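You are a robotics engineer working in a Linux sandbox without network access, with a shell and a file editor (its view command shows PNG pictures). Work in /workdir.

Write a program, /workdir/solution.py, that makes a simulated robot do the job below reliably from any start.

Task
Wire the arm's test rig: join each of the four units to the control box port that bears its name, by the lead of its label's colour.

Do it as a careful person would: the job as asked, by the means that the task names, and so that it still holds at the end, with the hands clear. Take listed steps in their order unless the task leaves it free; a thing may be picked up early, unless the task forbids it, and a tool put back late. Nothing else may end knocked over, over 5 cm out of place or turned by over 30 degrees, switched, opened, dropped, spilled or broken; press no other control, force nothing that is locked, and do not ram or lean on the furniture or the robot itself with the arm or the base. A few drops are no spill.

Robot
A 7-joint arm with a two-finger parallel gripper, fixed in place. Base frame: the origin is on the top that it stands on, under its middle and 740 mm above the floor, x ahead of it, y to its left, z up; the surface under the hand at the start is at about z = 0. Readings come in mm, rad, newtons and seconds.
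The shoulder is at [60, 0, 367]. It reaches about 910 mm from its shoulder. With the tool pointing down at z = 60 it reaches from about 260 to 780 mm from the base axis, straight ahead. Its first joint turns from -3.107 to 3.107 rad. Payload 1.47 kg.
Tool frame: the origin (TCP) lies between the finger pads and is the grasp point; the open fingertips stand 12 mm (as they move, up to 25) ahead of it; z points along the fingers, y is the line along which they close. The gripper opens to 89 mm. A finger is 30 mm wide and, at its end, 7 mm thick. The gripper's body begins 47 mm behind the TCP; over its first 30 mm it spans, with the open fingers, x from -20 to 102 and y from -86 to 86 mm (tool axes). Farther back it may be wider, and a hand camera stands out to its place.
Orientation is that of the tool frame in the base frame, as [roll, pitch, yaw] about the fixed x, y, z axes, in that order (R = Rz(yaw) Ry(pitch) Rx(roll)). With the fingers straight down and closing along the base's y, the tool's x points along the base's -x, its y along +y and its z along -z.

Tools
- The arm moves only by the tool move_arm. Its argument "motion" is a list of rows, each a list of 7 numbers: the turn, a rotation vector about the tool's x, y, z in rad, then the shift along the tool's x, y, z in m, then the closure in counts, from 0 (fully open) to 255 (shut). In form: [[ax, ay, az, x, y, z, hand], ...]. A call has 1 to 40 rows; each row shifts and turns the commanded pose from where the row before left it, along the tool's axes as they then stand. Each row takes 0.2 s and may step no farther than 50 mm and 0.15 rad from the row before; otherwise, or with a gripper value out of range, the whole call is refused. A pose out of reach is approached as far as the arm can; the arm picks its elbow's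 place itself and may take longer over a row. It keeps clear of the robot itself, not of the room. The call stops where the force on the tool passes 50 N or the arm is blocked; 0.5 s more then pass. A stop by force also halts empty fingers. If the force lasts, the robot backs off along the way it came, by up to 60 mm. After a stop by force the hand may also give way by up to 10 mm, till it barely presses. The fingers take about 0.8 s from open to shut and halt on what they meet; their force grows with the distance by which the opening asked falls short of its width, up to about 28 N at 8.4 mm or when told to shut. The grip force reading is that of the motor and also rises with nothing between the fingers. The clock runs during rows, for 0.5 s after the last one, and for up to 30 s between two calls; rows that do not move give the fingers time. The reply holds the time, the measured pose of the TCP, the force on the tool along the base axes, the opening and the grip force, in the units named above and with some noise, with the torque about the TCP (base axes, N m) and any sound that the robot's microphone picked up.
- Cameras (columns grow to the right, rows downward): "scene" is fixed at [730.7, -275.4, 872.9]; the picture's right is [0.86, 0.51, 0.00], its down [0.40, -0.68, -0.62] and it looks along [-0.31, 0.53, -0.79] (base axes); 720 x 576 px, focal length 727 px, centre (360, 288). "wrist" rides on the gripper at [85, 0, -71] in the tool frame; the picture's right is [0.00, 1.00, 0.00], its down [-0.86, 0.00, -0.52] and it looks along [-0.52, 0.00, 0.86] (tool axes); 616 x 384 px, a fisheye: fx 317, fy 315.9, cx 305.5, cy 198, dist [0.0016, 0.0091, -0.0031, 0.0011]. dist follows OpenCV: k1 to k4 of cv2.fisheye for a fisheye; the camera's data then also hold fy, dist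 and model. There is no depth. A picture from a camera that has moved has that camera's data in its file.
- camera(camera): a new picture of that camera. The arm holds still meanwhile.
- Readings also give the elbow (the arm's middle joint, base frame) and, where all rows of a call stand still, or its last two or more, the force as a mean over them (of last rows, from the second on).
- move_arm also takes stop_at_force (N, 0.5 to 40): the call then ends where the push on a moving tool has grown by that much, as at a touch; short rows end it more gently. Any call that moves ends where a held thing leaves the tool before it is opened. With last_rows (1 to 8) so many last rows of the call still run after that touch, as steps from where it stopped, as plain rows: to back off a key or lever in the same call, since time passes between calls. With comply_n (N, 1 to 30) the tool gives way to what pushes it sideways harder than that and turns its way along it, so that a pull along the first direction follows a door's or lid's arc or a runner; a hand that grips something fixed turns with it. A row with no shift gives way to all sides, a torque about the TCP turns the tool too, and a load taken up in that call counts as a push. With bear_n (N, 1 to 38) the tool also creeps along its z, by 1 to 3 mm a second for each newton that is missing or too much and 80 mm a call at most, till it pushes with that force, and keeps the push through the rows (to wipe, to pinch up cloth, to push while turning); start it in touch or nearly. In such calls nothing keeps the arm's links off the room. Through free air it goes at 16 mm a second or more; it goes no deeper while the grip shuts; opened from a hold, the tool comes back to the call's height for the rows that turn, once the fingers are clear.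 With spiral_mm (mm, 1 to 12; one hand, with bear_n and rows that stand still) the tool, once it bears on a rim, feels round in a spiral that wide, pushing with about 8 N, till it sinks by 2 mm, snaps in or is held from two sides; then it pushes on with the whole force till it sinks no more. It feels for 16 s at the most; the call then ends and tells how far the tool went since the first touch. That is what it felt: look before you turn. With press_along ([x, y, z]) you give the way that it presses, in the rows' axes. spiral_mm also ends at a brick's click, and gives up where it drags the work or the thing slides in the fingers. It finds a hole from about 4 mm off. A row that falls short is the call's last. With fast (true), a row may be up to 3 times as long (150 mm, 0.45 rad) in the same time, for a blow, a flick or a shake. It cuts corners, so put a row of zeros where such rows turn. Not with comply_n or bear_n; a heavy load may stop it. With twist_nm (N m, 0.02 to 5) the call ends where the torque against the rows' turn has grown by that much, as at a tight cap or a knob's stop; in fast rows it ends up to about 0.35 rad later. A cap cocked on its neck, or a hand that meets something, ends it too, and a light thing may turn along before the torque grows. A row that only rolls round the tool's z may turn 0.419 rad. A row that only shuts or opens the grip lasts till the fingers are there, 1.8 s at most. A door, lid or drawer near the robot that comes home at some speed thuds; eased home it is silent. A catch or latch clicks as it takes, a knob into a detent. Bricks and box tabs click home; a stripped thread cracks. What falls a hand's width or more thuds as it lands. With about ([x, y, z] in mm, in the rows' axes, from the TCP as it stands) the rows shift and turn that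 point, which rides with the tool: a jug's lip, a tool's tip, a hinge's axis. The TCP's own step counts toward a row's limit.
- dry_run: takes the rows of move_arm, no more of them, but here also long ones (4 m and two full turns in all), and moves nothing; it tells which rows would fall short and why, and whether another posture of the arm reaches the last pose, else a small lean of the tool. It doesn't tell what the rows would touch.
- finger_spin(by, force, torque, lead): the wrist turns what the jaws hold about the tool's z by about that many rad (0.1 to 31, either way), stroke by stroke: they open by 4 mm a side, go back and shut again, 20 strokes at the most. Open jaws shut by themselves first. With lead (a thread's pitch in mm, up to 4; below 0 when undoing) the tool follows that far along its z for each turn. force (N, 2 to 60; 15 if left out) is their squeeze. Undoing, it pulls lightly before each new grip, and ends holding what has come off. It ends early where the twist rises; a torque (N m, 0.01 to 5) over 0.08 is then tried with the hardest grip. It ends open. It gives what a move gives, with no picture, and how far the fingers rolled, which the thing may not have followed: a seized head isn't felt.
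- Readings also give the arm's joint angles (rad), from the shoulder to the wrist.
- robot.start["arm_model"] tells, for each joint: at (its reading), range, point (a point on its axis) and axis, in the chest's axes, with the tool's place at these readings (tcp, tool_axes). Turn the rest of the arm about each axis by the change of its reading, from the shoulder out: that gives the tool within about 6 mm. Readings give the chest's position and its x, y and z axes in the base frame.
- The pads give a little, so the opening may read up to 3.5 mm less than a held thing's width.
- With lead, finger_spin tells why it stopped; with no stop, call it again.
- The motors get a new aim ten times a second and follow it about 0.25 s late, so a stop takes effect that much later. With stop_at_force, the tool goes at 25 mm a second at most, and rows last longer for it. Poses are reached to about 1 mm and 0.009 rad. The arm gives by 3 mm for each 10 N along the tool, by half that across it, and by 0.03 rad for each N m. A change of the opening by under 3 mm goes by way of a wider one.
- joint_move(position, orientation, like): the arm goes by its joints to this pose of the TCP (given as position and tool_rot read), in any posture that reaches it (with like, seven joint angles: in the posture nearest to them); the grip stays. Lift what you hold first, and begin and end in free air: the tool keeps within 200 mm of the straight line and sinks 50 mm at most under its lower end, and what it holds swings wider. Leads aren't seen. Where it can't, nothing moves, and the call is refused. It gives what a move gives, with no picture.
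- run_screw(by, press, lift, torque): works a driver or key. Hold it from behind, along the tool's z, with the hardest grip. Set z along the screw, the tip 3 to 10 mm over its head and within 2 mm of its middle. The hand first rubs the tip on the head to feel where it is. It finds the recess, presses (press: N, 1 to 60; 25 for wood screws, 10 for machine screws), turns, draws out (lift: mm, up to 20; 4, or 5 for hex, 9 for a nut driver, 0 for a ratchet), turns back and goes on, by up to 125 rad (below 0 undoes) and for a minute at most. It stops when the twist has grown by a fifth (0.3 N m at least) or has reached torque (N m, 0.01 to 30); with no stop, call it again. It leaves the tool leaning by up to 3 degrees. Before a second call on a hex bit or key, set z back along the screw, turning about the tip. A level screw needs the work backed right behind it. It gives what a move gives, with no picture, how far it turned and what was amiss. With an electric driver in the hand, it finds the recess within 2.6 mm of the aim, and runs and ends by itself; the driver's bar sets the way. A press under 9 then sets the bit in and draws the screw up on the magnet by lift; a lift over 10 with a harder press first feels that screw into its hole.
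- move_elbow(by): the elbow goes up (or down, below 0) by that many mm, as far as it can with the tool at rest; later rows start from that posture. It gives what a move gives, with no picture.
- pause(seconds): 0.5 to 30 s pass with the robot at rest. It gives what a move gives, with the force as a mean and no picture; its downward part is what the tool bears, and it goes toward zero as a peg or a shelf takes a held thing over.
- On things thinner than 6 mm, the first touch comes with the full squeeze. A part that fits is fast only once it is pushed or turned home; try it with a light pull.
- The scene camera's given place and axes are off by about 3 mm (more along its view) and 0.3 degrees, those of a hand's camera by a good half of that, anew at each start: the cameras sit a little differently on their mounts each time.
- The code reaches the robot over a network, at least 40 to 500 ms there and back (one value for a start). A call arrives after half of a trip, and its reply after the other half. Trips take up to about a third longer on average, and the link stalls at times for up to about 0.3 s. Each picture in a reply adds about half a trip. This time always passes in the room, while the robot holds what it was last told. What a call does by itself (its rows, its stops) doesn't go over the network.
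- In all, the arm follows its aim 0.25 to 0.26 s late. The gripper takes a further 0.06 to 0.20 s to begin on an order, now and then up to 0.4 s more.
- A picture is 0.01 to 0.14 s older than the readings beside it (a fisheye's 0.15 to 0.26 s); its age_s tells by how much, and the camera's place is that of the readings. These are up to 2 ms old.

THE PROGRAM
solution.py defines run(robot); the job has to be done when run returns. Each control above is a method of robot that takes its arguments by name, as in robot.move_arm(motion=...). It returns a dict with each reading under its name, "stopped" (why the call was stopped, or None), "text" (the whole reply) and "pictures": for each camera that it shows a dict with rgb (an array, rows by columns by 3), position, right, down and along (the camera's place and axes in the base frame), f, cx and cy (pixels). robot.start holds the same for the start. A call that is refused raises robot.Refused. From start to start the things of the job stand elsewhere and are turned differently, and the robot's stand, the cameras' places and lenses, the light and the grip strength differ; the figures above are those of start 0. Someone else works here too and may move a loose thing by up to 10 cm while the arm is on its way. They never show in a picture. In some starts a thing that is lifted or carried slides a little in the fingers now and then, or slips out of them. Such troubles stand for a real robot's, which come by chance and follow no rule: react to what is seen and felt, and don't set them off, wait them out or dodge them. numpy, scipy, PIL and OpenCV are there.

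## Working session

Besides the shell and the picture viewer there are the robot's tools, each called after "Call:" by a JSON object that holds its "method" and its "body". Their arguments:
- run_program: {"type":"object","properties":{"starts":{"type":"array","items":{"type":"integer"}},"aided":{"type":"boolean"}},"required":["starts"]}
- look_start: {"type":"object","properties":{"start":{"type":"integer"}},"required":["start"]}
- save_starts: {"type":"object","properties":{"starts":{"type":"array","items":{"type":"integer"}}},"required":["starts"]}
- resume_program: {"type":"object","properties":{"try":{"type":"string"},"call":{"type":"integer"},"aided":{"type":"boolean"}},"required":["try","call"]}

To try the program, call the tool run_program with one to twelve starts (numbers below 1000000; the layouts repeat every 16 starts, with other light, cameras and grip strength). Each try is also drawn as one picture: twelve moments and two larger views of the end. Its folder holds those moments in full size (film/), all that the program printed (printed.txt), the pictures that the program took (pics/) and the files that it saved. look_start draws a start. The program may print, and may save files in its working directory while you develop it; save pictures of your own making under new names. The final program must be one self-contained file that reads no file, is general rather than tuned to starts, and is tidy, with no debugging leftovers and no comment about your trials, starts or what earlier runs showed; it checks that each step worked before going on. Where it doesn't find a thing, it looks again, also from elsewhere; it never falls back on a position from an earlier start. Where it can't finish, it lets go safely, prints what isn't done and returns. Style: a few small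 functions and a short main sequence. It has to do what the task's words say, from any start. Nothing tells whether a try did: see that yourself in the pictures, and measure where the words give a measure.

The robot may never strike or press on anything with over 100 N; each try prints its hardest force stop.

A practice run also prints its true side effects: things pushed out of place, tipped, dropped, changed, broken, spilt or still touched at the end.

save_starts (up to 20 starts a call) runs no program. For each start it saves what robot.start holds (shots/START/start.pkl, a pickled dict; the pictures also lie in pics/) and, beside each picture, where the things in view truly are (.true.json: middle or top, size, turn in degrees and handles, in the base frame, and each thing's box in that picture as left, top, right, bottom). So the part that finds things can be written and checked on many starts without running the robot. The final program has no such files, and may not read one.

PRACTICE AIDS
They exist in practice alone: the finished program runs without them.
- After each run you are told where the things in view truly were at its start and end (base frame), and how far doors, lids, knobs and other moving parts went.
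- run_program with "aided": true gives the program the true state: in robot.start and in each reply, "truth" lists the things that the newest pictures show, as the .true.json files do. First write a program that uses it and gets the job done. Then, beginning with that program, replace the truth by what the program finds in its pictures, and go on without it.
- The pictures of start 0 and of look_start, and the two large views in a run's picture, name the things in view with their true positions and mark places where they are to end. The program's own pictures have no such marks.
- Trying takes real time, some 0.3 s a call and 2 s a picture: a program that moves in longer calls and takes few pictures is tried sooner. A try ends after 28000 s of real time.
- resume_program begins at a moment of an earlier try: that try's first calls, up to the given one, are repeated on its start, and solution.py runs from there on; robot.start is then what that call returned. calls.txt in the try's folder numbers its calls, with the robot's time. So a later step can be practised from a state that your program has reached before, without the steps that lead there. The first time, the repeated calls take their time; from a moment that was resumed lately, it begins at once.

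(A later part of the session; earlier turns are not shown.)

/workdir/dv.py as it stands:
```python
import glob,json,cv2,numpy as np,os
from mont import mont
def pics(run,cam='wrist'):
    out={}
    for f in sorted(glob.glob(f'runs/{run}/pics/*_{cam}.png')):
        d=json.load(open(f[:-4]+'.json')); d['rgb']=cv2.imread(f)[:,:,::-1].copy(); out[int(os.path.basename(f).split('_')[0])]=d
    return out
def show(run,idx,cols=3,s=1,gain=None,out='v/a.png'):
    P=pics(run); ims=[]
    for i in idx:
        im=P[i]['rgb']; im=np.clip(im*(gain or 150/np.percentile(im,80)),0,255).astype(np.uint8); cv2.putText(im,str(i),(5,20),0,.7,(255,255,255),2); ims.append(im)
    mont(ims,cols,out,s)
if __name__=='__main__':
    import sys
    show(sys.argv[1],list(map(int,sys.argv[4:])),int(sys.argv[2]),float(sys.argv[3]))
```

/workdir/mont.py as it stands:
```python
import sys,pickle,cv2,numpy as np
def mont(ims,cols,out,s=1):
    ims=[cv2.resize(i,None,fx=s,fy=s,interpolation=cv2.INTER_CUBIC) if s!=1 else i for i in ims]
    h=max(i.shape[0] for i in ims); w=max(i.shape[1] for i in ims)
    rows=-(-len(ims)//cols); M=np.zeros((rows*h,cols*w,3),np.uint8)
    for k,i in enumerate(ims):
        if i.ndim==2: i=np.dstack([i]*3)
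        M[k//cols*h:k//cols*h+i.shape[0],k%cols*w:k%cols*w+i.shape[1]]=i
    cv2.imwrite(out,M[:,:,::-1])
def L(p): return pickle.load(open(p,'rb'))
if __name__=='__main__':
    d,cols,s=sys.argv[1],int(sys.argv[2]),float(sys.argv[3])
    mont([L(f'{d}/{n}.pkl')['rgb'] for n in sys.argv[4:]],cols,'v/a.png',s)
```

Call:
{"method": "run_program", "body": {"starts": [910008,910009,910010,910011,910012,910013,910014,910015]}}

```text
start 910008: the program ran to its end; ended at 616 s after 384 calls; force stops 0; side effects: none; picture: runs/043_start910008/film.png
truly, at the start (base frame, mm): red lead middle [337.0, 129.0, 3.0]; red plug middle [294.0, 243.0, 8.0], turned -1.0 degrees; red plug middle [384.0, 241.0, 8.0], turned -1.0 degrees; blue lead middle [222.0, 77.0, 3.0]; blue plug middle [167.0, 182.0, 8.0], turned 5.0 degrees; blue plug middle [257.0, 191.0, 8.0], turned 5.0 degrees; yellow lead middle [730.0, 143.0, 3.0]; yellow plug middle [712.0, 263.0, 8.0], turned 30.0 degrees; yellow plug middle [635.0, 218.0, 8.0], turned 30.0 degrees; green lead middle [553.0, 158.0, 3.0]; green plug middle [548.0, 279.0, 8.0], turned 24.0 degrees; green plug middle [466.0, 242.0, 8.0], turned 24.0 degrees
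truly, at the end (base frame, mm): red lead middle [311.0, 225.0, 22.0]; red plug middle [195.0, 322.0, 45.0], turned 0.0 degrees; red plug middle [428.0, 322.0, 45.0], turned 0.0 degrees; blue lead middle [335.0, 213.0, 23.0]; blue plug middle [285.0, 321.0, 45.0], turned 0.0 degrees; yellow lead middle [553.0, 215.0, 23.0]; yellow plug middle [615.0, 323.0, 45.0], turned 0.0 degrees; yellow plug middle [516.0, 323.0, 45.0], turned 0.0 degrees; green lead middle [579.0, 227.0, 27.0]; green plug middle [705.0, 322.0, 45.0], turned -1.0 degrees; green plug middle [472.0, 322.0, 45.0], turned 0.0 degrees
truly, parts that move: left wardrobe door turns from 0 (shut) to 100 (open) degrees: 0 at the start, 0 to 0 on the way, 0 at the end
All four leads are plugged in.

start 910009: the program ran to its end; ended at 743 s after 473 calls; force stops 0; side effects: none; picture: runs/043_start910009/film.png
truly, at the start (base frame, mm): red lead middle [168.0, -388.0, 3.0]; red plug middle [282.0, -348.0, 8.0], turned -93.0 degrees; red plug middle [278.0, -438.0, 8.0], turned -93.0 degrees; blue lead middle [170.0, -194.0, 3.0]; blue plug middle [287.0, -219.0, 8.0], turned -124.0 degrees; blue plug middle [236.0, -293.0, 8.0], turned -124.0 degrees; yellow lead middle [78.0, -576.0, 3.0]; yellow plug middle [192.0, -619.0, 8.0], turned -89.0 degrees; yellow plug middle [190.0, -529.0, 8.0], turned -89.0 degrees; green lead middle [143.0, -541.0, 4.0]; green plug middle [260.0, -569.0, 8.0], turned -82.0 degrees; green plug middle [247.0, -480.0, 8.0], turned -82.0 degrees
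truly, at the end (base frame, mm): red lead middle [223.0, -315.0, 28.0]; red plug middle [322.0, -195.0, 45.0], turned -90.0 degrees; red plug middle [322.0, -428.0, 45.0], turned -90.0 degrees; blue lead middle [213.0, -333.0, 22.0]; blue plug middle [321.0, -285.0, 45.0], turned -90.0 degrees; blue plug middle [321.0, -384.0, 45.0], turned -90.0 degrees; yellow lead middle [213.0, -567.0, 22.0]; yellow plug middle [323.0, -615.0, 45.0], turned -90.0 degrees; yellow plug middle [323.0, -516.0, 44.0], turned -90.0 degrees; green lead middle [225.0, -587.0, 21.0]; green plug middle [322.0, -705.0, 45.0], turned -90.0 degrees; green plug middle [322.0, -472.0, 45.0], turned -90.0 degrees
All four leads are plugged in.

start 910010: the program ran to its end; ended at 594 s after 389 calls; force stops 0; side effects: none; picture: runs/043_start910010/film.png
truly, at the start (base frame, mm): red lead middle [475.0, 84.0, 5.0]; red plug middle [433.0, 197.0, 8.0], turned -3.0 degrees; red plug middle [523.0, 195.0, 8.0], turned -1.0 degrees; blue lead middle [235.0, 153.0, 3.0]; blue plug middle [206.0, 269.0, 8.0], turned -8.0 degrees; blue plug middle [296.0, 255.0, 8.0], turned -8.0 degrees; yellow lead middle [607.0, 124.0, 4.0]; yellow plug middle [709.0, 190.0, 8.0], turned -35.0 degrees; yellow plug middle [635.0, 242.0, 8.0], turned -35.0 degrees; green lead middle [552.0, 163.0, 4.0]; green plug middle [581.0, 280.0, 8.0], turned 7.0 degrees; green plug middle [492.0, 268.0, 8.0], turned 7.0 degrees
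truly, at the end (base frame, mm): red lead middle [311.0, 223.0, 27.0]; red plug middle [195.0, 322.0, 45.0], turned 1.0 degrees; red plug middle [428.0, 322.0, 45.0], turned 0.0 degrees; blue lead middle [341.0, 214.0, 22.0]; blue plug middle [285.0, 321.0, 45.0], turned 0.0 degrees; blue plug middle [384.0, 321.0, 45.0], turned 0.0 degrees; yellow lead middle [563.0, 214.0, 22.0]; yellow plug middle [615.0, 323.0, 45.0], turned 0.0 degrees; green lead middle [588.0, 225.0, 22.0]; green plug middle [705.0, 322.0, 45.0], turned -1.0 degrees; green plug middle [472.0, 322.0, 45.0], turned 0.0 degrees
Setback: no way was found to draw the red plug into the open.
All four leads are plugged in.

start 910011: the program ran to its end; ended at 809 s after 386 calls; force stops 0; side effects: none; picture: runs/043_start910011/film.png
truly, at the start (base frame, mm): red lead middle [426.0, -6.0, 3.0]; red plug middle [355.0, 92.0, 8.0], turned 14.0 degrees; red plug middle [442.0, 114.0, 8.0], turned 14.0 degrees; blue lead middle [239.0, -45.0, 3.0]; blue plug middle [178.0, 58.0, 8.0], turned 9.0 degrees; blue plug middle [267.0, 72.0, 8.0], turned 9.0 degrees; yellow lead middle [642.0, 34.0, 3.0]; yellow plug middle [716.0, 131.0, 8.0], turned -15.0 degrees; yellow plug middle [629.0, 155.0, 8.0], turned -16.0 degrees; green lead middle [584.0, 68.0, 4.0]; green plug middle [574.0, 188.0, 8.0], turned 25.0 degrees; green plug middle [495.0, 150.0, 8.0], turned 26.0 degrees
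truly, at the end (base frame, mm): red lead middle [311.0, 126.0, 22.0]; red plug middle [195.0, 222.0, 45.0], turned 0.0 degrees; red plug middle [428.0, 222.0, 45.0], turned 0.0 degrees; blue lead middle [335.0, 113.0, 23.0]; blue plug middle [285.0, 221.0, 45.0], turned 0.0 degrees; blue plug middle [384.0, 221.0, 45.0], turned 0.0 degrees; yellow lead middle [568.0, 113.0, 22.0]; yellow plug middle [615.0, 222.0, 44.0], turned 0.0 degrees; yellow plug middle [516.0, 223.0, 45.0], turned 0.0 degrees; green lead middle [568.0, 131.0, 32.0]; green plug middle [704.0, 222.0, 45.0], turned -3.0 degrees; green plug middle [472.0, 222.0, 45.0], turned 0.0 degrees
truly, parts that move: left wardrobe door turns from 0 (shut) to 100 (open) degrees: 0 at the start, 0 to 0 on the way, 0 at the end
All four leads are plugged in.

start 910012: the program ran to its end; ended at 621 s after 377 calls; force stops 0; side effects: none; picture: runs/043_start910012/film.png
truly, at the start (base frame, mm): red lead middle [353.0, 155.0, 3.0]; red plug middle [298.0, 262.0, 8.0], turned 5.0 degrees; red plug middle [387.0, 270.0, 8.0], turned 5.0 degrees; blue lead middle [301.0, 35.0, 3.0]; blue plug middle [258.0, 146.0, 8.0], turned -1.0 degrees; blue plug middle [348.0, 144.0, 8.0], turned -1.0 degrees; yellow lead middle [687.0, 110.0, 3.0]; yellow plug middle [709.0, 229.0, 8.0], turned 12.0 degrees; yellow plug middle [621.0, 211.0, 8.0], turned 12.0 degrees; green lead middle [505.0, 105.0, 3.0]; green plug middle [534.0, 223.0, 8.0], turned 8.0 degrees; green plug middle [445.0, 210.0, 8.0], turned 8.0 degrees
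truly, at the end (base frame, mm): red lead middle [309.0, 224.0, 21.0]; red plug middle [195.0, 322.0, 44.0], turned 0.0 degrees; red plug middle [427.0, 322.0, 45.0], turned -3.0 degrees; blue lead middle [336.0, 213.0, 23.0]; blue plug middle [285.0, 321.0, 45.0], turned 0.0 degrees; blue plug middle [384.0, 321.0, 45.0], turned 0.0 degrees; yellow lead middle [564.0, 213.0, 23.0]; yellow plug middle [615.0, 323.0, 45.0], turned 0.0 degrees; yellow plug middle [516.0, 323.0, 45.0], turned 0.0 degrees; green lead middle [592.0, 225.0, 20.0]; green plug middle [705.0, 322.0, 44.0], turned 0.0 degrees; green plug middle [472.0, 322.0, 45.0], turned 1.0 degrees
Setback: the blue cable could not be drawn.
Setback: the blue cable could not be drawn.
All four leads are plugged in.

start 910013: the program ran to its end; ended at 657 s after 368 calls; force stops 0; side effects: none; picture: runs/043_start910013/film.png
truly, at the start (base frame, mm): red lead middle [343.0, 103.0, 3.0]; red plug middle [323.0, 223.0, 8.0], turned -13.0 degrees; red plug middle [411.0, 203.0, 8.0], turned -13.0 degrees; blue lead middle [251.0, 146.0, 3.0]; blue plug middle [191.0, 223.0, 8.0], turned 35.0 degrees; blue plug middle [265.0, 274.0, 8.0], turned 35.0 degrees; yellow lead middle [737.0, 150.0, 3.0]; yellow plug middle [784.0, 262.0, 8.0], turned -1.0 degrees; yellow plug middle [694.0, 264.0, 8.0], turned -1.0 degrees; green lead middle [482.0, 171.0, 3.0]; green plug middle [509.0, 289.0, 8.0], turned 9.0 degrees; green plug middle [420.0, 275.0, 8.0], turned 9.0 degrees
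truly, at the end (base frame, mm): red lead middle [311.0, 224.0, 24.0]; red plug middle [195.0, 322.0, 45.0], turned 0.0 degrees; red plug middle [428.0, 322.0, 45.0], turned 0.0 degrees; blue lead middle [303.0, 221.0, 23.0]; blue plug middle [285.0, 321.0, 45.0], turned 0.0 degrees; blue plug middle [384.0, 321.0, 45.0], turned 0.0 degrees; yellow lead middle [564.0, 213.0, 23.0]; yellow plug middle [615.0, 323.0, 45.0], turned 0.0 degrees; yellow plug middle [516.0, 323.0, 45.0], turned 0.0 degrees; green lead middle [588.0, 226.0, 21.0]; green plug middle [705.0, 322.0, 45.0], turned 0.0 degrees; green plug middle [472.0, 322.0, 45.0], turned 0.0 degrees
truly, parts that move: left wardrobe door turns from 0 (shut) to 100 (open) degrees: 0 at the start, 0 to 0 on the way, 0 at the end
All four leads are plugged in.

start 910014: the program ran to its end; ended at 528 s after 331 calls; force stops 0; side effects: none; picture: runs/043_start910014/film.png
truly, at the start (base frame, mm): red lead middle [382.0, -70.0, 3.0]; red plug middle [404.0, 49.0, 8.0], turned -32.0 degrees; red plug middle [480.0, 1.0, 8.0], turned -32.0 degrees; blue lead middle [255.0, -68.0, 4.0]; blue plug middle [323.0, 31.0, 8.0], turned -56.0 degrees; blue plug middle [372.0, -44.0, 8.0], turned -57.0 degrees; yellow lead middle [486.0, -373.0, 3.0]; yellow plug middle [597.0, -324.0, 8.0], turned -44.0 degrees; yellow plug middle [533.0, -261.0, 8.0], turned -44.0 degrees; green lead middle [455.0, -184.0, 3.0]; green plug middle [575.0, -199.0, 8.0], turned -75.0 degrees; green plug middle [552.0, -112.0, 8.0], turned -75.0 degrees
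truly, at the end (base frame, mm): red lead middle [380.0, 10.0, 21.0]; red plug middle [366.0, 161.0, 45.0], turned -45.0 degrees; red plug middle [531.0, -4.0, 45.0], turned -45.0 degrees; blue lead middle [389.0, -17.0, 23.0]; blue plug middle [428.0, 96.0, 45.0], turned -45.0 degrees; blue plug middle [498.0, 26.0, 45.0], turned -45.0 degrees; yellow lead middle [550.0, -177.0, 23.0]; yellow plug middle [663.0, -136.0, 45.0], turned -45.0 degrees; yellow plug middle [593.0, -66.0, 45.0], turned -45.0 degrees; green lead middle [576.0, -185.0, 21.0]; green plug middle [726.0, -200.0, 45.0], turned -46.0 degrees; green plug middle [562.0, -35.0, 45.0], turned -45.0 degrees
All four leads are plugged in.

start 910015: the program ran to its end; ended at 518 s after 315 calls; force stops 0; side effects: none; picture: runs/043_start910015/film.png
truly, at the start (base frame, mm): red lead middle [435.0, 140.0, 3.0]; red plug middle [336.0, 208.0, 8.0], turned 34.0 degrees; red plug middle [411.0, 259.0, 8.0], turned 34.0 degrees; blue lead middle [283.0, 116.0, 3.0]; blue plug middle [191.0, 193.0, 8.0], turned 28.0 degrees; blue plug middle [271.0, 235.0, 8.0], turned 28.0 degrees; yellow lead middle [702.0, 136.0, 3.0]; yellow plug middle [740.0, 251.0, 8.0], turned 3.0 degrees; yellow plug middle [651.0, 246.0, 8.0], turned 3.0 degrees; green lead middle [528.0, 163.0, 5.0]; green plug middle [598.0, 261.0, 8.0], turned -15.0 degrees; green plug middle [510.0, 284.0, 8.0], turned -14.0 degrees
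truly, at the end (base frame, mm): red lead middle [312.0, 225.0, 24.0]; red plug middle [195.0, 322.0, 45.0], turned 0.0 degrees; red plug middle [428.0, 322.0, 45.0], turned 0.0 degrees; blue lead middle [337.0, 213.0, 22.0]; blue plug middle [285.0, 321.0, 45.0], turned 0.0 degrees; blue plug middle [384.0, 321.0, 45.0], turned 0.0 degrees; yellow lead middle [564.0, 214.0, 22.0]; yellow plug middle [615.0, 323.0, 45.0], turned 0.0 degrees; yellow plug middle [516.0, 323.0, 45.0], turned 0.0 degrees; green lead middle [588.0, 225.0, 23.0]; green plug middle [705.0, 322.0, 45.0], turned 0.0 degrees; green plug middle [472.0, 322.0, 45.0], turned 0.0 degrees
All four leads are plugged in.
```

Call:
{"method": "run_program", "body": {"starts": [910000,910001,910002,910003,910004,910005,910006,910007]}}

```text
start 910000: the program ran to its end; ended at 539 s after 349 calls; force stops 0; side effects: none; picture: runs/044_start910000/film.png
truly, at the start (base frame, mm): red lead middle [361.0, 157.0, 4.0]; red plug middle [303.0, 277.0, 8.0], turned -15.0 degrees; red plug middle [390.0, 253.0, 8.0], turned -15.0 degrees; blue lead middle [315.0, 56.0, 4.0]; blue plug middle [264.0, 164.0, 8.0], turned 2.0 degrees; blue plug middle [354.0, 169.0, 8.0], turned 4.0 degrees; yellow lead middle [697.0, 84.0, 3.0]; yellow plug middle [740.0, 198.0, 8.0], turned 1.0 degrees; yellow plug middle [650.0, 196.0, 8.0], turned 1.0 degrees; green lead middle [496.0, 114.0, 3.0]; green plug middle [565.0, 213.0, 8.0], turned -13.0 degrees; green plug middle [478.0, 233.0, 8.0], turned -13.0 degrees
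truly, at the end (base frame, mm): red lead middle [330.0, 229.0, 22.0]; red plug middle [195.0, 322.0, 45.0], turned 1.0 degrees; red plug middle [428.0, 322.0, 45.0], turned 0.0 degrees; blue lead middle [335.0, 213.0, 23.0]; blue plug middle [285.0, 321.0, 45.0], turned 0.0 degrees; blue plug middle [384.0, 320.0, 46.0], turned 0.0 degrees; yellow lead middle [564.0, 213.0, 23.0]; yellow plug middle [615.0, 323.0, 45.0], turned 0.0 degrees; yellow plug middle [516.0, 323.0, 45.0], turned 0.0 degrees; green lead middle [588.0, 226.0, 21.0]; green plug middle [705.0, 322.0, 45.0], turned 0.0 degrees; green plug middle [472.0, 322.0, 45.0], turned 0.0 degrees
truly, parts that move: left wardrobe door turns from 0 (shut) to 100 (open) degrees: 0 at the start, 0 to 0 on the way, 0 at the end
All four leads are plugged in.

start 910001: the program ran to its end; ended at 587 s after 330 calls; force stops 0; side effects: none; picture: runs/044_start910001/film.png
truly, at the start (base frame, mm): red lead middle [397.0, 133.0, 3.0]; red plug middle [334.0, 236.0, 8.0], turned 10.0 degrees; red plug middle [422.0, 251.0, 8.0], turned 10.0 degrees; blue lead middle [298.0, 48.0, 3.0]; blue plug middle [204.0, 123.0, 8.0], turned 29.0 degrees; blue plug middle [283.0, 167.0, 8.0], turned 29.0 degrees; yellow lead middle [673.0, 124.0, 3.0]; yellow plug middle [741.0, 225.0, 8.0], turned -12.0 degrees; yellow plug middle [652.0, 243.0, 8.0], turned -12.0 degrees; green lead middle [543.0, 131.0, 3.0]; green plug middle [588.0, 243.0, 8.0], turned 0.0 degrees; green plug middle [498.0, 243.0, 8.0], turned 0.0 degrees
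truly, at the end (base frame, mm): red lead middle [311.0, 226.0, 22.0]; red plug middle [195.0, 322.0, 45.0], turned 0.0 degrees; red plug middle [428.0, 322.0, 45.0], turned 0.0 degrees; blue lead middle [336.0, 213.0, 23.0]; blue plug middle [285.0, 321.0, 45.0], turned 1.0 degrees; blue plug middle [384.0, 321.0, 45.0], turned 0.0 degrees; yellow lead middle [564.0, 214.0, 22.0]; yellow plug middle [615.0, 323.0, 45.0], turned 0.0 degrees; yellow plug middle [516.0, 323.0, 45.0], turned 0.0 degrees; green lead middle [588.0, 225.0, 23.0]; green plug middle [705.0, 322.0, 45.0], turned 0.0 degrees; green plug middle [472.0, 322.0, 45.0], turned 0.0 degrees
All four leads are plugged in.

start 910002: the program ran to its end; ended at 826 s after 415 calls; force stops 0; side effects: none; picture: runs/044_start910002/film.png
truly, at the start (base frame, mm): red lead middle [437.0, 153.0, 3.0]; red plug middle [354.0, 242.0, 8.0], turned 21.0 degrees; red plug middle [438.0, 274.0, 8.0], turned 21.0 degrees; blue lead middle [228.0, 94.0, 3.0]; blue plug middle [153.0, 187.0, 8.0], turned 17.0 degrees; blue plug middle [239.0, 213.0, 8.0], turned 17.0 degrees; yellow lead middle [758.0, 150.0, 3.0]; yellow plug middle [735.0, 269.0, 8.0], turned 33.0 degrees; yellow plug middle [659.0, 221.0, 8.0], turned 33.0 degrees; green lead middle [574.0, 116.0, 3.0]; green plug middle [601.0, 234.0, 8.0], turned 9.0 degrees; green plug middle [512.0, 220.0, 8.0], turned 9.0 degrees
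truly, at the end (base frame, mm): red lead middle [311.0, 225.0, 21.0]; red plug middle [195.0, 322.0, 45.0], turned 0.0 degrees; red plug middle [428.0, 322.0, 45.0], turned 0.0 degrees; blue lead middle [336.0, 213.0, 23.0]; blue plug middle [285.0, 321.0, 45.0], turned 0.0 degrees; yellow lead middle [552.0, 215.0, 23.0]; yellow plug middle [615.0, 323.0, 45.0], turned 0.0 degrees; yellow plug middle [516.0, 323.0, 45.0], turned 0.0 degrees; green lead middle [589.0, 224.0, 26.0]; green plug middle [705.0, 322.0, 45.0], turned 0.0 degrees; green plug middle [472.0, 322.0, 45.0], turned 0.0 degrees
truly, parts that move: left wardrobe door turns from 0 (shut) to 100 (open) degrees: 0 at the start, 0 to 0 on the way, 0 at the end
All four leads are plugged in.

start 910003: the program ran to its end; ended at 575 s after 353 calls; force stops 0; side effects: none; picture: runs/044_start910003/film.png
truly, at the start (base frame, mm): red lead middle [338.0, 149.0, 4.0]; red plug middle [356.0, 269.0, 8.0], turned -32.0 degrees; red plug middle [434.0, 222.0, 8.0], turned -31.0 degrees; blue lead middle [287.0, 157.0, 4.0]; blue plug middle [210.0, 250.0, 8.0], turned 17.0 degrees; blue plug middle [298.0, 276.0, 8.0], turned 18.0 degrees; yellow lead middle [632.0, 95.0, 3.0]; yellow plug middle [729.0, 167.0, 8.0], turned -32.0 degrees; yellow plug middle [653.0, 215.0, 8.0], turned -32.0 degrees; green lead middle [514.0, 122.0, 3.0]; green plug middle [581.0, 225.0, 8.0], turned -12.0 degrees; green plug middle [492.0, 240.0, 8.0], turned -10.0 degrees
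truly, at the end (base frame, mm): red lead middle [312.0, 226.0, 22.0]; red plug middle [195.0, 322.0, 45.0], turned 0.0 degrees; red plug middle [428.0, 322.0, 45.0], turned 0.0 degrees; blue lead middle [331.0, 215.0, 23.0]; blue plug middle [285.0, 321.0, 45.0], turned 0.0 degrees; yellow lead middle [564.0, 213.0, 23.0]; yellow plug middle [615.0, 323.0, 45.0], turned 0.0 degrees; green lead middle [588.0, 226.0, 21.0]; green plug middle [705.0, 322.0, 45.0], turned 0.0 degrees; green plug middle [472.0, 322.0, 45.0], turned 0.0 degrees
truly, parts that move: left wardrobe door turns from 0 (shut) to 100 (open) degrees: 0 at the start, 0 to 0 on the way, 0 at the end
All four leads are plugged in.

start 910004: the program ran to its end; ended at 633 s after 345 calls; force stops 0; side effects: none; picture: runs/044_start910004/film.png
truly, at the start (base frame, mm): red lead middle [383.0, 100.0, 4.0]; red plug middle [327.0, 210.0, 8.0], turned 7.0 degrees; red plug middle [417.0, 215.0, 8.0], turned 5.0 degrees; blue lead middle [257.0, 111.0, 3.0]; blue plug middle [181.0, 203.0, 8.0], turned 17.0 degrees; blue plug middle [267.0, 230.0, 8.0], turned 17.0 degrees; yellow lead middle [734.0, 165.0, 3.0]; yellow plug middle [787.0, 274.0, 8.0], turned -4.0 degrees; yellow plug middle [697.0, 280.0, 8.0], turned -4.0 degrees; green lead middle [401.0, 152.0, 3.0]; green plug middle [461.0, 257.0, 8.0], turned -7.0 degrees; green plug middle [372.0, 268.0, 8.0], turned -8.0 degrees
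truly, at the end (base frame, mm): red lead middle [311.0, 224.0, 24.0]; red plug middle [195.0, 322.0, 45.0], turned 0.0 degrees; red plug middle [428.0, 322.0, 45.0], turned 0.0 degrees; blue lead middle [335.0, 213.0, 22.0]; blue plug middle [285.0, 321.0, 45.0], turned 0.0 degrees; blue plug middle [384.0, 321.0, 45.0], turned 0.0 degrees; yellow lead middle [564.0, 213.0, 23.0]; yellow plug middle [615.0, 323.0, 45.0], turned 0.0 degrees; yellow plug middle [516.0, 323.0, 45.0], turned 0.0 degrees; green lead middle [588.0, 225.0, 21.0]; green plug middle [705.0, 321.0, 45.0], turned 0.0 degrees; green plug middle [472.0, 322.0, 45.0], turned 0.0 degrees
truly, parts that move: left wardrobe door turns from 0 (shut) to 100 (open) degrees: 0 at the start, 0 to 0 on the way, 0 at the end
All four leads are plugged in.

start 910005: the program ran to its end; ended at 594 s after 333 calls; force stops 0; side effects: none; picture: runs/044_start910005/film.png
truly, at the start (base frame, mm): red lead middle [342.0, 169.0, 3.0]; red plug middle [297.0, 281.0, 8.0], turned 0.0 degrees; red plug middle [387.0, 281.0, 8.0], turned 0.0 degrees; blue lead middle [245.0, 96.0, 3.0]; blue plug middle [172.0, 190.0, 8.0], turned 18.0 degrees; blue plug middle [257.0, 215.0, 8.0], turned 10.0 degrees; yellow lead middle [638.0, 95.0, 3.0]; yellow plug middle [711.0, 191.0, 8.0], turned -16.0 degrees; yellow plug middle [625.0, 216.0, 8.0], turned -16.0 degrees; green lead middle [517.0, 100.0, 3.0]; green plug middle [556.0, 215.0, 8.0], turned 3.0 degrees; green plug middle [467.0, 209.0, 8.0], turned 4.0 degrees
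truly, at the end (base frame, mm): red lead middle [311.0, 225.0, 22.0]; red plug middle [195.0, 323.0, 45.0], turned 0.0 degrees; red plug middle [428.0, 322.0, 45.0], turned -1.0 degrees; blue lead middle [336.0, 213.0, 23.0]; blue plug middle [285.0, 321.0, 45.0], turned 0.0 degrees; blue plug middle [384.0, 321.0, 45.0], turned 0.0 degrees; yellow lead middle [563.0, 214.0, 22.0]; yellow plug middle [615.0, 323.0, 45.0], turned 0.0 degrees; yellow plug middle [516.0, 323.0, 45.0], turned 0.0 degrees; green lead middle [589.0, 225.0, 22.0]; green plug middle [705.0, 322.0, 45.0], turned 0.0 degrees; green plug middle [472.0, 322.0, 45.0], turned 0.0 degrees
All four leads are plugged in.

start 910006: the program ran to its end; ended at 567 s after 329 calls; force stops 0; side effects: none; picture: runs/044_start910006/film.png
truly, at the start (base frame, mm): red lead middle [54.0, -422.0, 4.0]; red plug middle [127.0, -325.0, 8.0], turned -59.0 degrees; red plug middle [173.0, -403.0, 8.0], turned -59.0 degrees; blue lead middle [75.0, -221.0, 3.0]; blue plug middle [189.0, -185.0, 8.0], turned -95.0 degrees; blue plug middle [182.0, -275.0, 8.0], turned -95.0 degrees; yellow lead middle [-40.0, -688.0, 3.0]; yellow plug middle [77.0, -722.0, 8.0], turned -84.0 degrees; yellow plug middle [68.0, -632.0, 8.0], turned -84.0 degrees; green lead middle [73.0, -534.0, 5.0]; green plug middle [197.0, -553.0, 8.0], turned -56.0 degrees; green plug middle [147.0, -479.0, 8.0], turned -56.0 degrees
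truly, at the end (base frame, mm): red lead middle [131.0, -330.0, 26.0]; red plug middle [222.0, -195.0, 45.0], turned -89.0 degrees; red plug middle [222.0, -428.0, 45.0], turned -90.0 degrees; blue lead middle [114.0, -343.0, 22.0]; blue plug middle [221.0, -285.0, 45.0], turned -90.0 degrees; yellow lead middle [113.0, -565.0, 25.0]; yellow plug middle [223.0, -615.0, 45.0], turned -90.0 degrees; yellow plug middle [223.0, -516.0, 45.0], turned -90.0 degrees; green lead middle [156.0, -550.0, 37.0]; green plug middle [222.0, -705.0, 45.0], turned -90.0 degrees; green plug middle [222.0, -472.0, 45.0], turned -90.0 degrees
All four leads are plugged in.

start 910007: the program ran to its end; ended at 670 s after 418 calls; force stops 0; side effects: none; picture: runs/044_start910007/film.png
truly, at the start (base frame, mm): red lead middle [313.0, 150.0, 4.0]; red plug middle [338.0, 273.0, 8.0], turned -35.0 degrees; red plug middle [412.0, 213.0, 8.0], turned -30.0 degrees; blue lead middle [284.0, 128.0, 3.0]; blue plug middle [187.0, 197.0, 8.0], turned 35.0 degrees; blue plug middle [262.0, 247.0, 8.0], turned 28.0 degrees; yellow lead middle [595.0, 78.0, 3.0]; yellow plug middle [692.0, 150.0, 8.0], turned -32.0 degrees; yellow plug middle [616.0, 197.0, 8.0], turned -32.0 degrees; green lead middle [559.0, 179.0, 8.0]; green plug middle [599.0, 293.0, 8.0], turned 3.0 degrees; green plug middle [510.0, 287.0, 8.0], turned 3.0 degrees
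truly, at the end (base frame, mm): red lead middle [313.0, 225.0, 21.0]; red plug middle [195.0, 322.0, 45.0], turned 1.0 degrees; red plug middle [428.0, 322.0, 45.0], turned -1.0 degrees; blue lead middle [328.0, 216.0, 23.0]; blue plug middle [285.0, 321.0, 45.0], turned 0.0 degrees; blue plug middle [384.0, 321.0, 45.0], turned 0.0 degrees; yellow lead middle [564.0, 213.0, 23.0]; yellow plug middle [615.0, 323.0, 45.0], turned 0.0 degrees; yellow plug middle [516.0, 323.0, 45.0], turned 0.0 degrees; green lead middle [588.0, 225.0, 23.0]; green plug middle [705.0, 322.0, 44.0], turned 0.0 degrees; green plug middle [472.0, 322.0, 44.0], turned 0.0 degrees
All four leads are plugged in.
```

```bash
cd /workdir && cmp solution.py final_043.py && echo same && cat endv.py && ls runs | tail -20
```

```text
same
import sys
from dv import pics
from mont import mont
import numpy as np, cv2
ims=[]
for run in sys.argv[1:]:
    P=pics(run); ks=sorted(P)[-4:]
    for i in ks:
        im=P[i]['rgb']; im=np.clip(im*(150/np.percentile(im,80)),0,255).astype(np.uint8)
        im=np.ascontiguousarray(im[60:300,148:468])
        cv2.putText(im,f"{run[9:]}:{i}",(5,20),0,.6,(255,255,255),2); ims.append(im)
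mont(ims,4,'v/a.png',1.1)
039_start900003
040_start7
041_start900003
042_start900003
043_start910008
043_start910009
043_start910010
043_start910011
043_start910012
043_start910013
043_start910014
043_start910015
044_start910000
044_start910001
044_start910002
044_start910003
044_start910004
044_start910005
044_start910006
044_start910007
```

```bash
cd /workdir && python3 endv.py 043_start910008 043_start910010 044_start910002 044_start910003 044_start910006 && ls -la v/a.png
```

```text
-rw-r--r-- 1 agent agent 2528744 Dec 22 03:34 v/a.png
```

View /workdir/v/a.png

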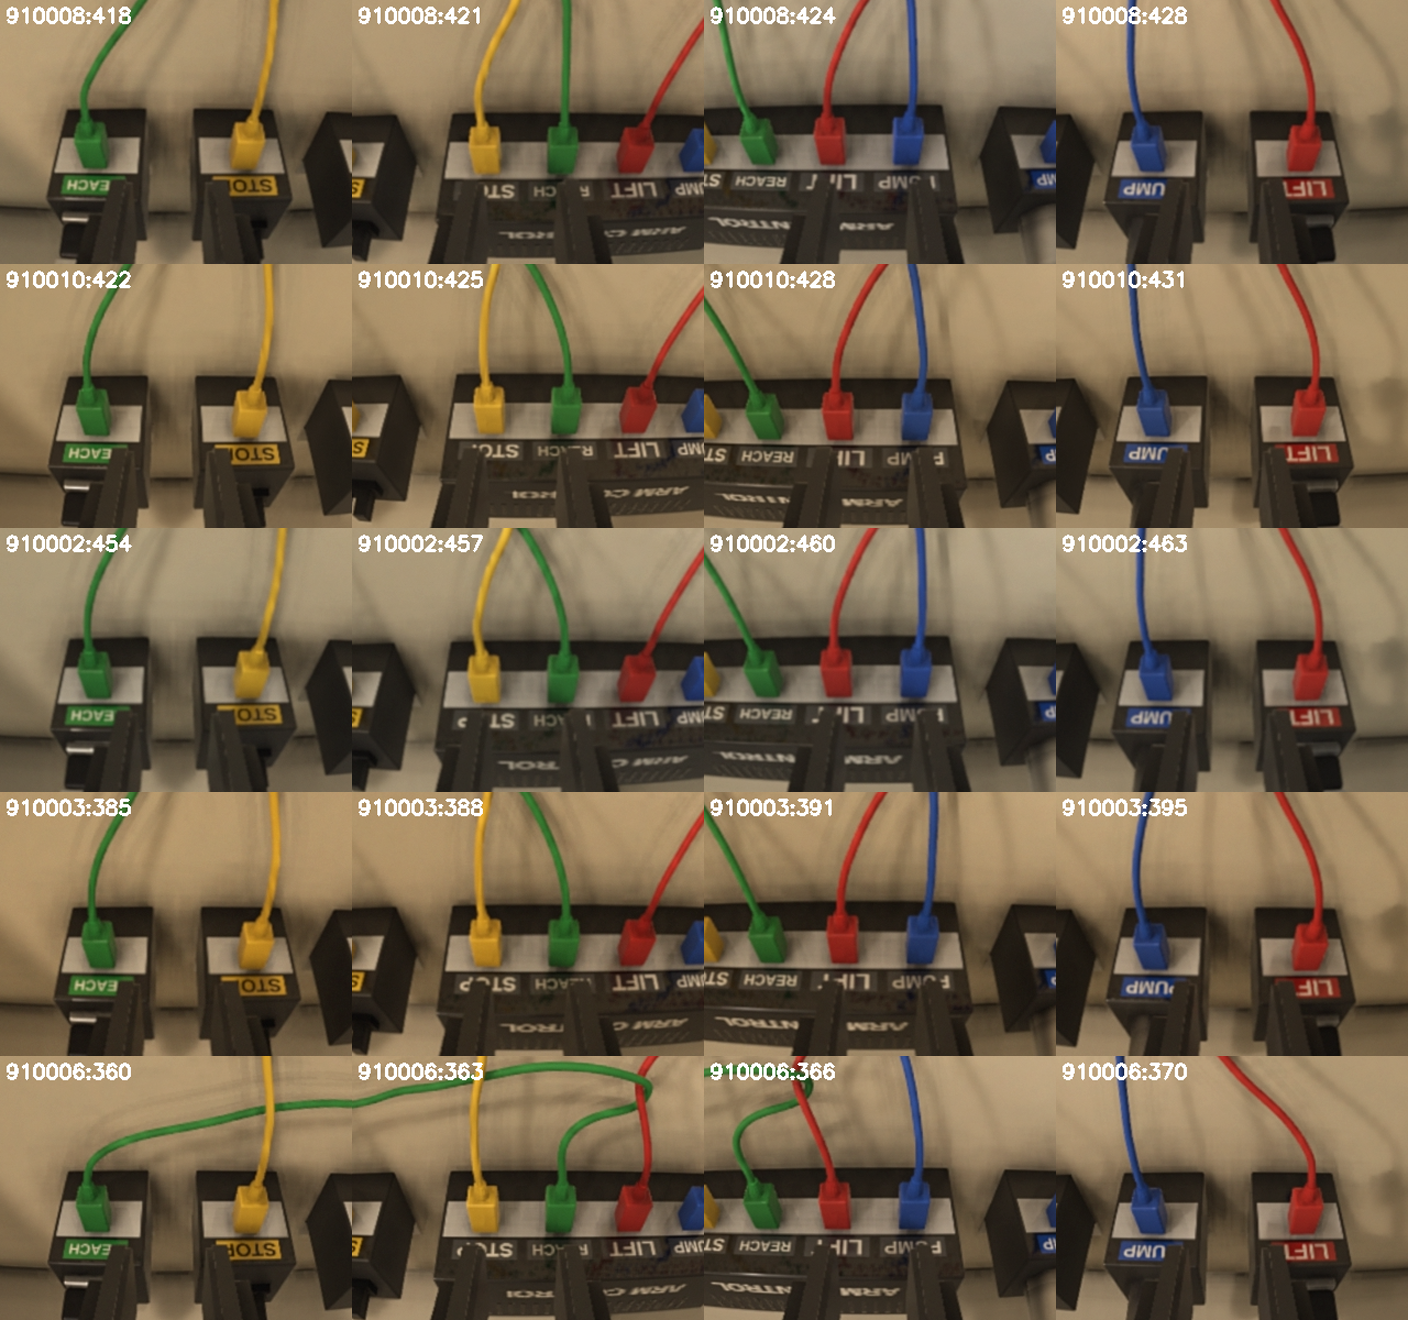

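```bash
cd /workdir && for r in runs/043_* runs/044_*; do echo "== $r: $(wc -l < $r/calls.txt) calls"; cat $r/printed.txt | head -20; grep -ciE "leaves|left the|thud|slip" $r/calls.txt; done; ls runs/043_start910009; head -30 runs/043_start910009/calls.txt | cut -c1-250
```

```text
== runs/043_start910008: 384 calls
All four leads are plugged in.
0
== runs/043_start910009: 473 calls
All four leads are plugged in.
0
== runs/043_start910010: 389 calls
Setback: no way was found to draw the red plug into the open.
All four leads are plugged in.
0
== runs/043_start910011: 386 calls
All four leads are plugged in.
0
== runs/043_start910012: 377 calls
Setback: the blue cable could not be drawn.
Setback: the blue cable could not be drawn.
All four leads are plugged in.
0
== runs/043_start910013: 368 calls
All four leads are plugged in.
0
== runs/043_start910014: 331 calls
All four leads are plugged in.
0
== runs/043_start910015: 315 calls
All four leads are plugged in.
0
== runs/044_start910000: 349 calls
All four leads are plugged in.
0
== runs/044_start910001: 330 calls
All four leads are plugged in.
0
== runs/044_start910002: 415 calls
All four leads are plugged in.
0
== runs/044_start910003: 353 calls
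All four leads are plugged in.
0
== runs/044_start910004: 345 calls
All four leads are plugged in.
0
== runs/044_start910005: 333 calls
All four leads are plugged in.
0
== runs/044_start910006: 329 calls
All four leads are plugged in.
0
== runs/044_start910007: 418 calls
All four leads are plugged in.
0
calls.txt
film
film.png
pics
printed.txt
solution.py
1 2.2 s joint_move
2 3.3 s pause
3 3.4 s camera
4 5.1 s joint_move
5 6.7 s move_arm
6 7.8 s pause
7 7.8 s camera
8 10.9 s move_arm
9 11.9 s pause
10 12.0 s camera
11 14.4 s move_arm
12 15.5 s pause
13 15.5 s camera
14 18.1 s move_arm
15 19.2 s pause
16 19.2 s camera
17 21.8 s move_arm
18 22.9 s pause
19 22.9 s camera
20 25.3 s move_arm
21 26.4 s pause
22 26.4 s camera
23 29.9 s move_arm
24 30.9 s pause
25 31.0 s camera
26 34.4 s move_arm
27 35.4 s pause
28 35.5 s camera
29 37.8 s move_arm
30 38.9 s pause
```

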